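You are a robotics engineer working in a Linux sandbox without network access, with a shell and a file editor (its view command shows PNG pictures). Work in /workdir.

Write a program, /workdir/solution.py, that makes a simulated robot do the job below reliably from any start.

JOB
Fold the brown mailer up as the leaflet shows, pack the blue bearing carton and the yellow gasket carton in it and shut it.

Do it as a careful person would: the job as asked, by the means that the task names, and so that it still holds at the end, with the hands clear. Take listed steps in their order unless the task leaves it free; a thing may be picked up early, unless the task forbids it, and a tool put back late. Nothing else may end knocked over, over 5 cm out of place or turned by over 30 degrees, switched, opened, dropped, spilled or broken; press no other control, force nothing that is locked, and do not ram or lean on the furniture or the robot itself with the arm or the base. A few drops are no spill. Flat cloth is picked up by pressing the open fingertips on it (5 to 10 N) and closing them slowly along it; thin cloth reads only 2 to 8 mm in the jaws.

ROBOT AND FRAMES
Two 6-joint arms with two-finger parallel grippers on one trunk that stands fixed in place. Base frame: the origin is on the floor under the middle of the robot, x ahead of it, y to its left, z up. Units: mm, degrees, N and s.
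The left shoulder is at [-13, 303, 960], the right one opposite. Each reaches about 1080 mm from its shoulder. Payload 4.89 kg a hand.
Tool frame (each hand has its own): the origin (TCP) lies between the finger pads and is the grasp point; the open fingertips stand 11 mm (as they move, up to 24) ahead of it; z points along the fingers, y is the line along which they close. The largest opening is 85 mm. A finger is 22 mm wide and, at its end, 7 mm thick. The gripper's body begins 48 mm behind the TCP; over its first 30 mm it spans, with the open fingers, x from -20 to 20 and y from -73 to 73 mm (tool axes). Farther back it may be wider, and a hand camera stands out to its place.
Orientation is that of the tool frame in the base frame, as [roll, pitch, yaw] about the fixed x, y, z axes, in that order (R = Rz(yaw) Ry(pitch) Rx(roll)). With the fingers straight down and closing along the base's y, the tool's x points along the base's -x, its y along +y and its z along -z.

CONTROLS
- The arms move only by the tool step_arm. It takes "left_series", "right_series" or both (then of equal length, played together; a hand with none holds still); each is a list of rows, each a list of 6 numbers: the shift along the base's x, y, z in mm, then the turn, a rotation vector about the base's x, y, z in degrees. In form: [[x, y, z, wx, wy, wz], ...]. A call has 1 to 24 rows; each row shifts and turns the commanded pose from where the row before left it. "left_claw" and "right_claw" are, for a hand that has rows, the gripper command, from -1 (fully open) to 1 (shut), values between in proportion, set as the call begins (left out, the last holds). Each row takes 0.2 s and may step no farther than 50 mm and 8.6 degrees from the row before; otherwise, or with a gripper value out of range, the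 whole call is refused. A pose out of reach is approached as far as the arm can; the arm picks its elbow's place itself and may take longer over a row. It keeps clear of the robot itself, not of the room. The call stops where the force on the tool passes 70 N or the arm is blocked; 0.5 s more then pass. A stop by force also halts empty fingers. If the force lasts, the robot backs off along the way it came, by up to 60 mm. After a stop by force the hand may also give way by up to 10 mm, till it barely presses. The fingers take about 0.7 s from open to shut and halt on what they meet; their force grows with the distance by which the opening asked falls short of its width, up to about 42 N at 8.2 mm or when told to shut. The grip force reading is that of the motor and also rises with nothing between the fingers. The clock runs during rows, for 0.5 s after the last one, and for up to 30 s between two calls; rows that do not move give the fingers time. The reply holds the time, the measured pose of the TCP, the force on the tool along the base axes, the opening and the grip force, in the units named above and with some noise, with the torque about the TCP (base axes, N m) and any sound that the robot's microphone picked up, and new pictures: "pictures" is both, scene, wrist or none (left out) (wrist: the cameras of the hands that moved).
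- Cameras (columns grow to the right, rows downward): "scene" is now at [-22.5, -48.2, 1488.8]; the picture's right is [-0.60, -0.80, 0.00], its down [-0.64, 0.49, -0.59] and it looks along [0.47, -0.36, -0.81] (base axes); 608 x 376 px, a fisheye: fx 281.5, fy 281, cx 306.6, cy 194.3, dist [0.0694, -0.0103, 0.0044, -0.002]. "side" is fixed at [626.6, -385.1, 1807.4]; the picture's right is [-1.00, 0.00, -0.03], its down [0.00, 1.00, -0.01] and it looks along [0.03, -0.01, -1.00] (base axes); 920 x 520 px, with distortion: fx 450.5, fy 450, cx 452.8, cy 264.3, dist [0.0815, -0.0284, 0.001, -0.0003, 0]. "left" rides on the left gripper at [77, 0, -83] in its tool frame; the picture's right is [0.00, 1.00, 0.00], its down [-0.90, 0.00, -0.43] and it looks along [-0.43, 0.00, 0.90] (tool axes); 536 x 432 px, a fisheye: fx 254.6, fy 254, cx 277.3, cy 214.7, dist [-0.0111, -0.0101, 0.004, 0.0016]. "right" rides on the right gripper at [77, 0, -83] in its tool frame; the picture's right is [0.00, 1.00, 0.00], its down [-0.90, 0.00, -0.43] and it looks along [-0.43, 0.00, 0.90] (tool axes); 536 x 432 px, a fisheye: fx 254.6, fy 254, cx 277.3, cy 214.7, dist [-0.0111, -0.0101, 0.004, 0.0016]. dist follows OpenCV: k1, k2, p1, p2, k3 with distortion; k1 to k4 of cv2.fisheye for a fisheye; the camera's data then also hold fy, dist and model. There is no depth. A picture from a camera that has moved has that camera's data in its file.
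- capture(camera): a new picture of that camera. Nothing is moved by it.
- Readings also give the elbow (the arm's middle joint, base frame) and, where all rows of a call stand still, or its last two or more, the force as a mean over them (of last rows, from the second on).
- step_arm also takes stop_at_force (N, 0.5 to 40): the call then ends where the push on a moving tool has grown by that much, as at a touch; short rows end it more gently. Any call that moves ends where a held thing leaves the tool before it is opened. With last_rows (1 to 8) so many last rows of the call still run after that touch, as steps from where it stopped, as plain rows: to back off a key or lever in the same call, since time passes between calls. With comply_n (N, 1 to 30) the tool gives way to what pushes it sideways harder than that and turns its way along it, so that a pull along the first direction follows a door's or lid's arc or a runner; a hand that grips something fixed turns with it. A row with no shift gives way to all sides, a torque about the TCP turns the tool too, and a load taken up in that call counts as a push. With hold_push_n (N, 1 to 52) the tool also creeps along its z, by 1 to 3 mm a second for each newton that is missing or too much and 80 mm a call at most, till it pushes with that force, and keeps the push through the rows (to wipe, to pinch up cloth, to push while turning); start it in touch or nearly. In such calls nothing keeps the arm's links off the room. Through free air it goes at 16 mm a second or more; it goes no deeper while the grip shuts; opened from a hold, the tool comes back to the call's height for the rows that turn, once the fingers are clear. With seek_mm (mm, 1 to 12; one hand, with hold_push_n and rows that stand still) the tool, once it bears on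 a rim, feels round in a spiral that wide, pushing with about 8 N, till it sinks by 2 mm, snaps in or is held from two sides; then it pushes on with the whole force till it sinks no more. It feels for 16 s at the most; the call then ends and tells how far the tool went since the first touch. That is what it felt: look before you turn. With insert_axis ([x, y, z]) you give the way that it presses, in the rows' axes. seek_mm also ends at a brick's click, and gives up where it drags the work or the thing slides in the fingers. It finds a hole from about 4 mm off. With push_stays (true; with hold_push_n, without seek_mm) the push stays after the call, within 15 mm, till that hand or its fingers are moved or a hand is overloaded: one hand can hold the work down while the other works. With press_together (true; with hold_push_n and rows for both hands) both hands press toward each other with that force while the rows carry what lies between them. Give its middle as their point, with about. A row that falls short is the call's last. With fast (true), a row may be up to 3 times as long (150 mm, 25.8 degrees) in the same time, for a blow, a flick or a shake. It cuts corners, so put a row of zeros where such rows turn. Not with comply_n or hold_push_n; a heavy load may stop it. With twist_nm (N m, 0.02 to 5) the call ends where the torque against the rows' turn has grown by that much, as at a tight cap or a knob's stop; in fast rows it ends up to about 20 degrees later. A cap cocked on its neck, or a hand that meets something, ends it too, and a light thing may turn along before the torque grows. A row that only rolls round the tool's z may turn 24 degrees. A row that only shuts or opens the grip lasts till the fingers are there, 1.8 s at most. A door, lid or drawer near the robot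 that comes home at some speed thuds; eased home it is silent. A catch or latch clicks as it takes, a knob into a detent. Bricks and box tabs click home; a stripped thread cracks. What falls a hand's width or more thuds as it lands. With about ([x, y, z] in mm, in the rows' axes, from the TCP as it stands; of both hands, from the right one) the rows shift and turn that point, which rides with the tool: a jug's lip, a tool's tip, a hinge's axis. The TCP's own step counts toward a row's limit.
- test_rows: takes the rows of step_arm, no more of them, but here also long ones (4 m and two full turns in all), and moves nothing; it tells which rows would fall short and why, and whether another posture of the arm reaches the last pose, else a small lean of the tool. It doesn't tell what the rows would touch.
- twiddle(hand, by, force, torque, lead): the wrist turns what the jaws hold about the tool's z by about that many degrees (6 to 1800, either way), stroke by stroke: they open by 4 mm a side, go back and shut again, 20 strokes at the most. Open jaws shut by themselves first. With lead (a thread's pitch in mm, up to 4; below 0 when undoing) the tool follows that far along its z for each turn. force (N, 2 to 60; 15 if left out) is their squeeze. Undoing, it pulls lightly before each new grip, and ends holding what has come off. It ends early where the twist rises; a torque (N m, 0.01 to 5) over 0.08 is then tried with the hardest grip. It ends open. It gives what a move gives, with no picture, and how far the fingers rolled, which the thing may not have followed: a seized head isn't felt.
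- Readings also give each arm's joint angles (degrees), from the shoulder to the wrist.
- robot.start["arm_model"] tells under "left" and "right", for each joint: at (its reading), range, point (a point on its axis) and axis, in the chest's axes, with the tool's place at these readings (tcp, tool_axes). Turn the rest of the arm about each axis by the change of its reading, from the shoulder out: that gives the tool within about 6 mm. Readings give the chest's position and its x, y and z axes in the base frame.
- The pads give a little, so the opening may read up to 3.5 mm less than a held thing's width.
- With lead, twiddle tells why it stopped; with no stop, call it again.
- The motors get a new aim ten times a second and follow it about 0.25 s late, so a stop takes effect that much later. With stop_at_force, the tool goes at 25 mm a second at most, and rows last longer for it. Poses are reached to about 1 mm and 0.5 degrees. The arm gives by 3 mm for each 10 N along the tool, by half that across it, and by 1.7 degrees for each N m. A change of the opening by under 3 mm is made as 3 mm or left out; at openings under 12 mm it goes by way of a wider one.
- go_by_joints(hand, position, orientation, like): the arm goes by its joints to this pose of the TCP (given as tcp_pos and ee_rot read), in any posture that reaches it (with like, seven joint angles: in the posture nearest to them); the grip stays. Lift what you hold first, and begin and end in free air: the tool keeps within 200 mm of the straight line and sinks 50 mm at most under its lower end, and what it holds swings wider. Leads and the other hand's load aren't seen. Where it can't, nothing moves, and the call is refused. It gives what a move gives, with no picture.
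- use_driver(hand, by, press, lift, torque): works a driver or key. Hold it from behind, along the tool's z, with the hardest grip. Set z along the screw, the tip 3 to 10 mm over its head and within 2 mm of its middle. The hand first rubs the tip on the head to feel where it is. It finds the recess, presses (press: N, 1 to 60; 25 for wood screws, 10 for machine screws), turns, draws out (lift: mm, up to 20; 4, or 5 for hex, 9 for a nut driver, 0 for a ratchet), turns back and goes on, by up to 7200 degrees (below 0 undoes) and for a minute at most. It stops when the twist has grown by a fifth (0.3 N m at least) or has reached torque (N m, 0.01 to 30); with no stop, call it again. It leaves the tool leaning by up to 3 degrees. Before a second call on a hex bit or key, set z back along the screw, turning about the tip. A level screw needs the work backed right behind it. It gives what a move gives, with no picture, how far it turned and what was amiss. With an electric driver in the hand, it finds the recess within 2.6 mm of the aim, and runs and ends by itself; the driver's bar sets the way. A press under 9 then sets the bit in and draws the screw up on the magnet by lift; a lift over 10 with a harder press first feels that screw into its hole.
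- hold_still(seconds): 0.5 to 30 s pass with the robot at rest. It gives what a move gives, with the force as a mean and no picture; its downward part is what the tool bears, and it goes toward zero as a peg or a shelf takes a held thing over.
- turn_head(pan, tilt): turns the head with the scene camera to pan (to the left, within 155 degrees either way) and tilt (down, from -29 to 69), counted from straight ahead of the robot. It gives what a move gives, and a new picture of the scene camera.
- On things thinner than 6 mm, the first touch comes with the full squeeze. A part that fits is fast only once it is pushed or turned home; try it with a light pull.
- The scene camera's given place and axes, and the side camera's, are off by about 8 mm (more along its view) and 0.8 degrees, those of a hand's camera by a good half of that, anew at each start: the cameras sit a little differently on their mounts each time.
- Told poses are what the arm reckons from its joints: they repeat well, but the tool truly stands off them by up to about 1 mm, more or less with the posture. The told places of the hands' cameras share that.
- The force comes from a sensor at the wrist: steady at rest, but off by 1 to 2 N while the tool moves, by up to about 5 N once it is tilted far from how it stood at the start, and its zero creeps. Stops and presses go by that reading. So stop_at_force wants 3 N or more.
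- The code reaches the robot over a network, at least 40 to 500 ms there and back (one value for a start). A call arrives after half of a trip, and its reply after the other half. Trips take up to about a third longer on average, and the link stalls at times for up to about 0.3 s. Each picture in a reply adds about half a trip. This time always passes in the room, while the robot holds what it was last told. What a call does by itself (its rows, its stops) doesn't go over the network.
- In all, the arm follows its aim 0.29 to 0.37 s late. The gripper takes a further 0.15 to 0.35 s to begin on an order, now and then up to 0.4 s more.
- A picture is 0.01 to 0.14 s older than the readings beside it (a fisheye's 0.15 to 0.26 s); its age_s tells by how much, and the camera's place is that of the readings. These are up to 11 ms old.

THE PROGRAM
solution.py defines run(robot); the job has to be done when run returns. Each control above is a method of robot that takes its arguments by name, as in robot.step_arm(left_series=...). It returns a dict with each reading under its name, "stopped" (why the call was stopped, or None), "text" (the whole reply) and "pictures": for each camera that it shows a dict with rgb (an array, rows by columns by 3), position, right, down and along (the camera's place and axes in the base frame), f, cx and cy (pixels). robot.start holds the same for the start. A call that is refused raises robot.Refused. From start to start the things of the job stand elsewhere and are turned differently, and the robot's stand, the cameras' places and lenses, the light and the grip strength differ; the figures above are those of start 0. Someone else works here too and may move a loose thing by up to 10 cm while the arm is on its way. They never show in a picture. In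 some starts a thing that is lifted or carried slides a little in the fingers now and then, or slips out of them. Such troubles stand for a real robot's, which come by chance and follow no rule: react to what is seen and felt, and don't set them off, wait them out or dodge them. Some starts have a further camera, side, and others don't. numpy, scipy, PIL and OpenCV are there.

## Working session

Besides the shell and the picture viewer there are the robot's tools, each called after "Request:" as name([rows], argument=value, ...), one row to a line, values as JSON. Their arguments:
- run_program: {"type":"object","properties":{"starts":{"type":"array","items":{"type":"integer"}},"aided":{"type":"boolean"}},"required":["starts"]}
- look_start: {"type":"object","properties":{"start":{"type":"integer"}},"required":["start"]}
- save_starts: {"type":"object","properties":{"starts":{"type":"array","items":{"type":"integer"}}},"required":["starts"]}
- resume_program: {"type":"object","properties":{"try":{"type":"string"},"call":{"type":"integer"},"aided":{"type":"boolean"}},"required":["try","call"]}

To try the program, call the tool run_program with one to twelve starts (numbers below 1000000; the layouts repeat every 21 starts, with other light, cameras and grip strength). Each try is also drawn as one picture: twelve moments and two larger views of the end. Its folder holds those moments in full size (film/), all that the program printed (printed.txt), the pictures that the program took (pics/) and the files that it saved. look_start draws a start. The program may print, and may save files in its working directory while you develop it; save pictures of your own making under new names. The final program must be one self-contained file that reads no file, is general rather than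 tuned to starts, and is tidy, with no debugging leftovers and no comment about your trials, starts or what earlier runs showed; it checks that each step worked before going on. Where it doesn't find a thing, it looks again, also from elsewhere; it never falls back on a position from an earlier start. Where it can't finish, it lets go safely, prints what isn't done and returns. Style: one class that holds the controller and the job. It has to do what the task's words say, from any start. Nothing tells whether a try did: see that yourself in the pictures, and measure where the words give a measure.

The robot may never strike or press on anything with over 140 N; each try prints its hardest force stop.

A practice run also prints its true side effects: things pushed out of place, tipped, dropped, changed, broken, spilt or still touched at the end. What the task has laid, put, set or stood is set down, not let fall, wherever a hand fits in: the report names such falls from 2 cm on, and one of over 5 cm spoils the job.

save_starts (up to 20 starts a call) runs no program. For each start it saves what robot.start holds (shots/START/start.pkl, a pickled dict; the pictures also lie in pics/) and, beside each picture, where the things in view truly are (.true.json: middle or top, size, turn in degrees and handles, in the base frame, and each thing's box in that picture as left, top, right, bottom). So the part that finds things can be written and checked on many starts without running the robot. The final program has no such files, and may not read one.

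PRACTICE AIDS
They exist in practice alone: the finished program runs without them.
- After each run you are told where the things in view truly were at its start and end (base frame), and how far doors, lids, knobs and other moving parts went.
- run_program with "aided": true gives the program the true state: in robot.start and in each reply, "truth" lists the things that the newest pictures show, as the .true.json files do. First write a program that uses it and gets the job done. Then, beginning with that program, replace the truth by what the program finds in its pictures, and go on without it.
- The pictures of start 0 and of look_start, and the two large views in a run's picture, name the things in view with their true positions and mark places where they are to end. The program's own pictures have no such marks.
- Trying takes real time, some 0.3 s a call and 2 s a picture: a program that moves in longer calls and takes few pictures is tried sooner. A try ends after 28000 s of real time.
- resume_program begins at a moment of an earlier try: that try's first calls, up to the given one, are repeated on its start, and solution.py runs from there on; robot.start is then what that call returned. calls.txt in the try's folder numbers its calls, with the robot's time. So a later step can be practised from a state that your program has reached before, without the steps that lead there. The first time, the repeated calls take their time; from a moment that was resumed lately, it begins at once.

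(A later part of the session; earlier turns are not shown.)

View /workdir/tmp/v.png

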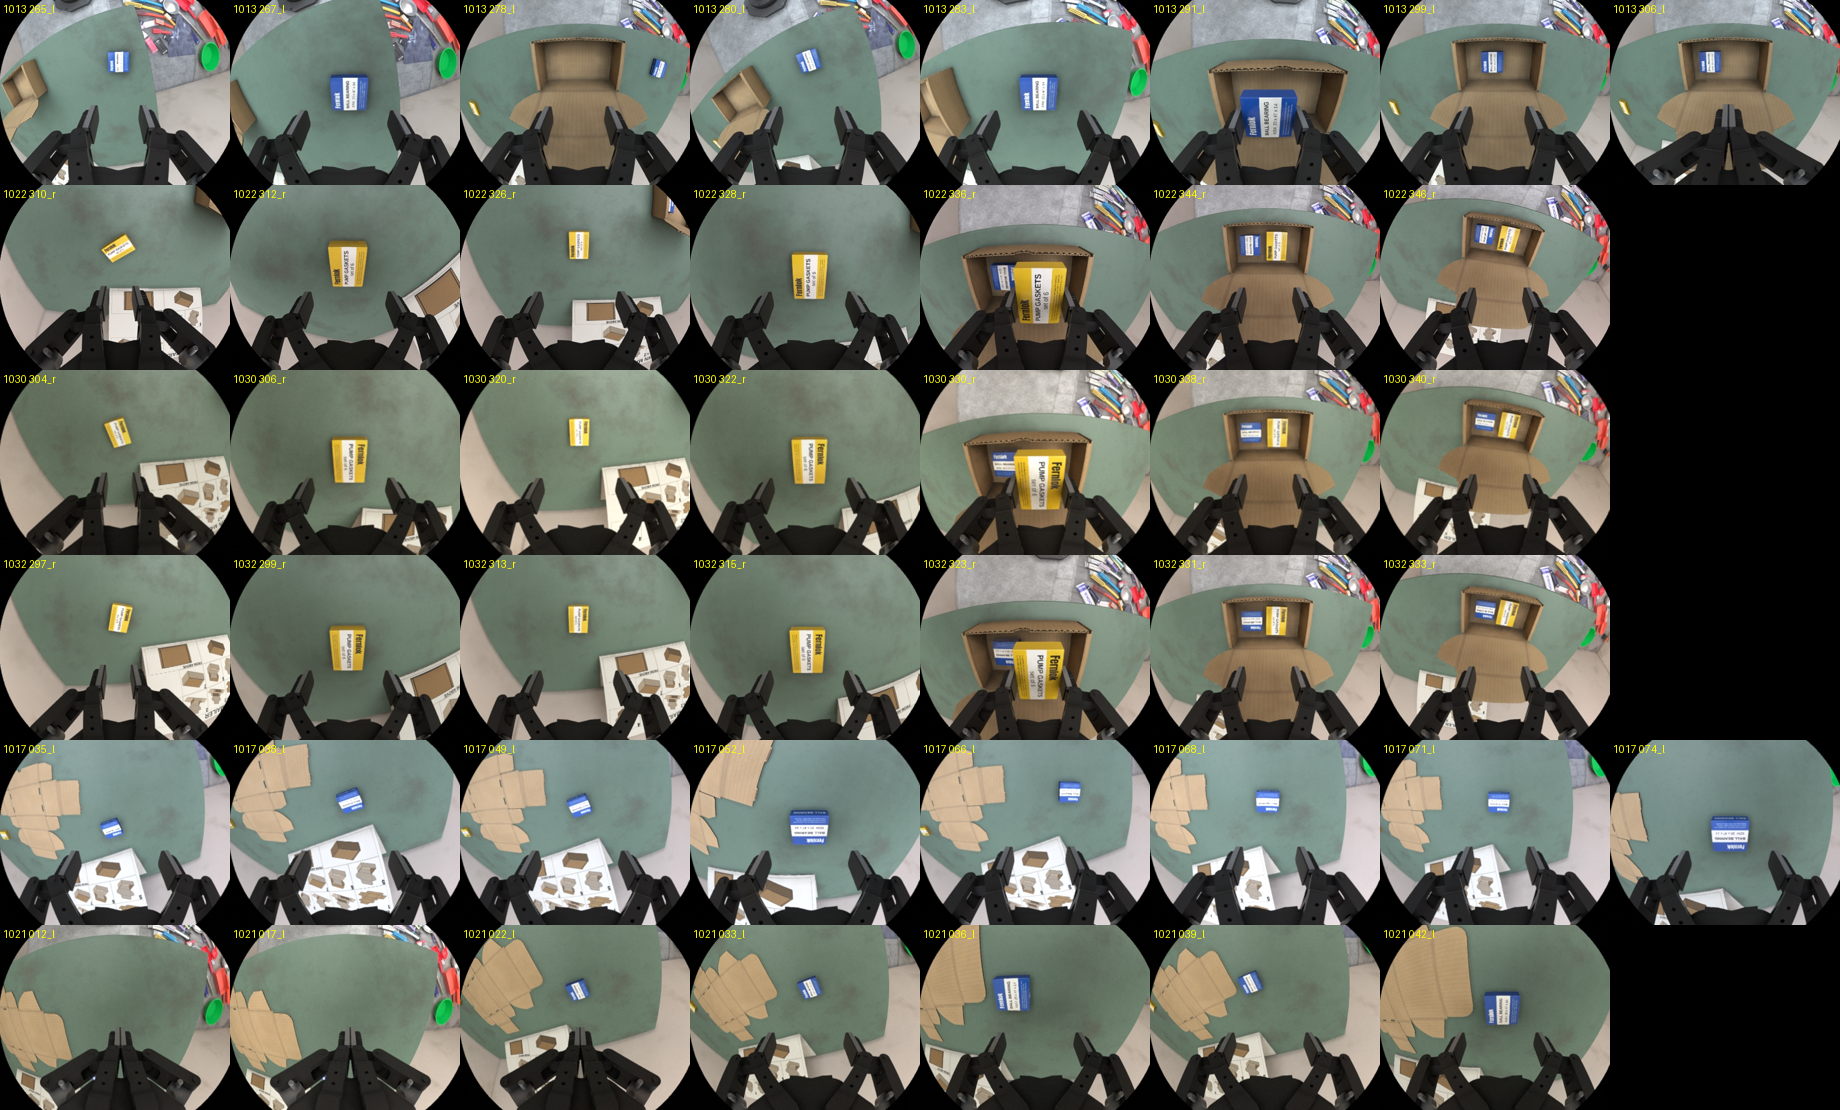

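```bash
cd /workdir; python3 - <<'E'
import glob,os
from PIL import Image, ImageDraw
def pics(r): return [f for f in sorted(glob.glob(f'runs/{r}/pics/*.png')) if not os.path.basename(f).startswith('000')]
rows=[('072_start1015',slice(2,10)),('072_start1018',slice(2,10)),('073_start1026',slice(4,12))]
W,H=230,185
im=Image.new('RGB',(8*W,len(rows)*H))
for j,(r,s) in enumerate(rows):
    for i,f in enumerate(pics(r)[s]):
        p=Image.open(f).convert('RGB').resize((W,H)); ImageDraw.Draw(p).text((3,3),r[-4:]+' '+os.path.basename(f)[:5],fill=(255,255,0)); im.paste(p,(i*W,j*H))
im.save('tmp/v.png')
E
```

```text
(no output)
```

View /workdir/tmp/v.png

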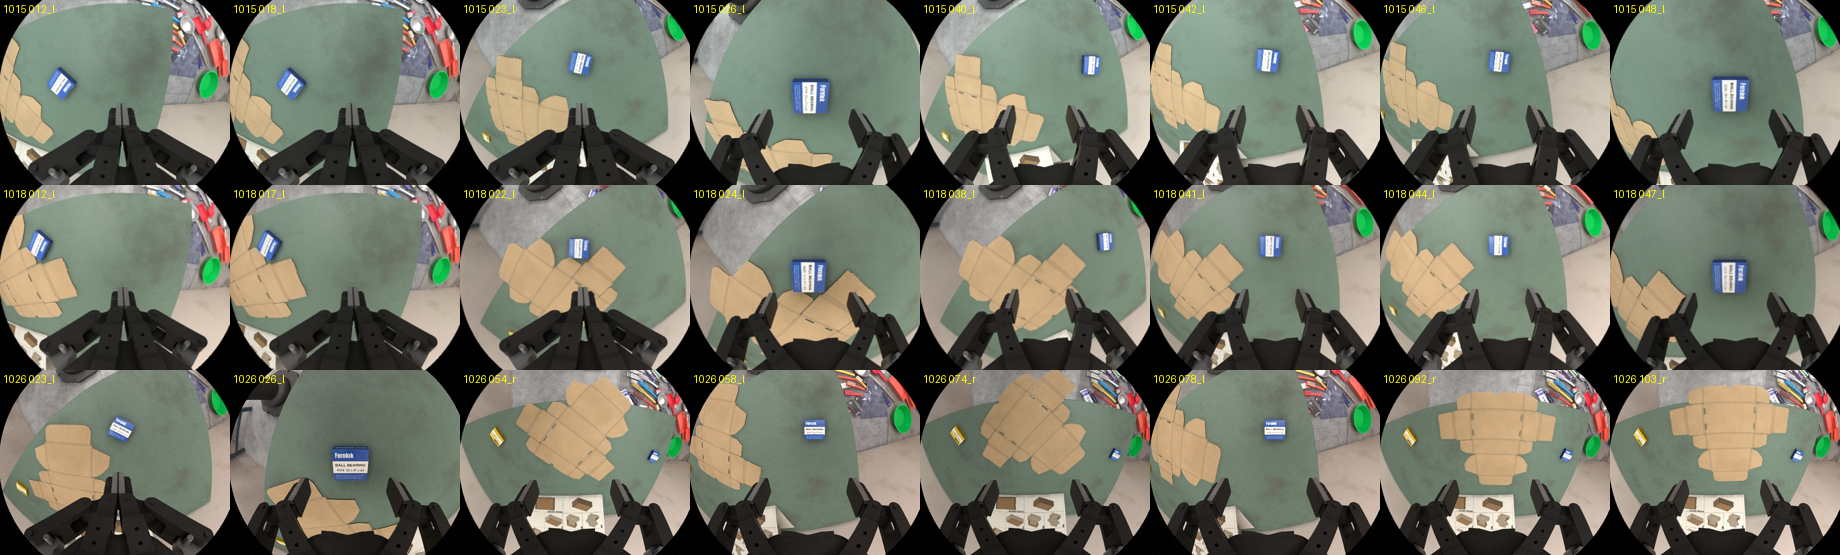

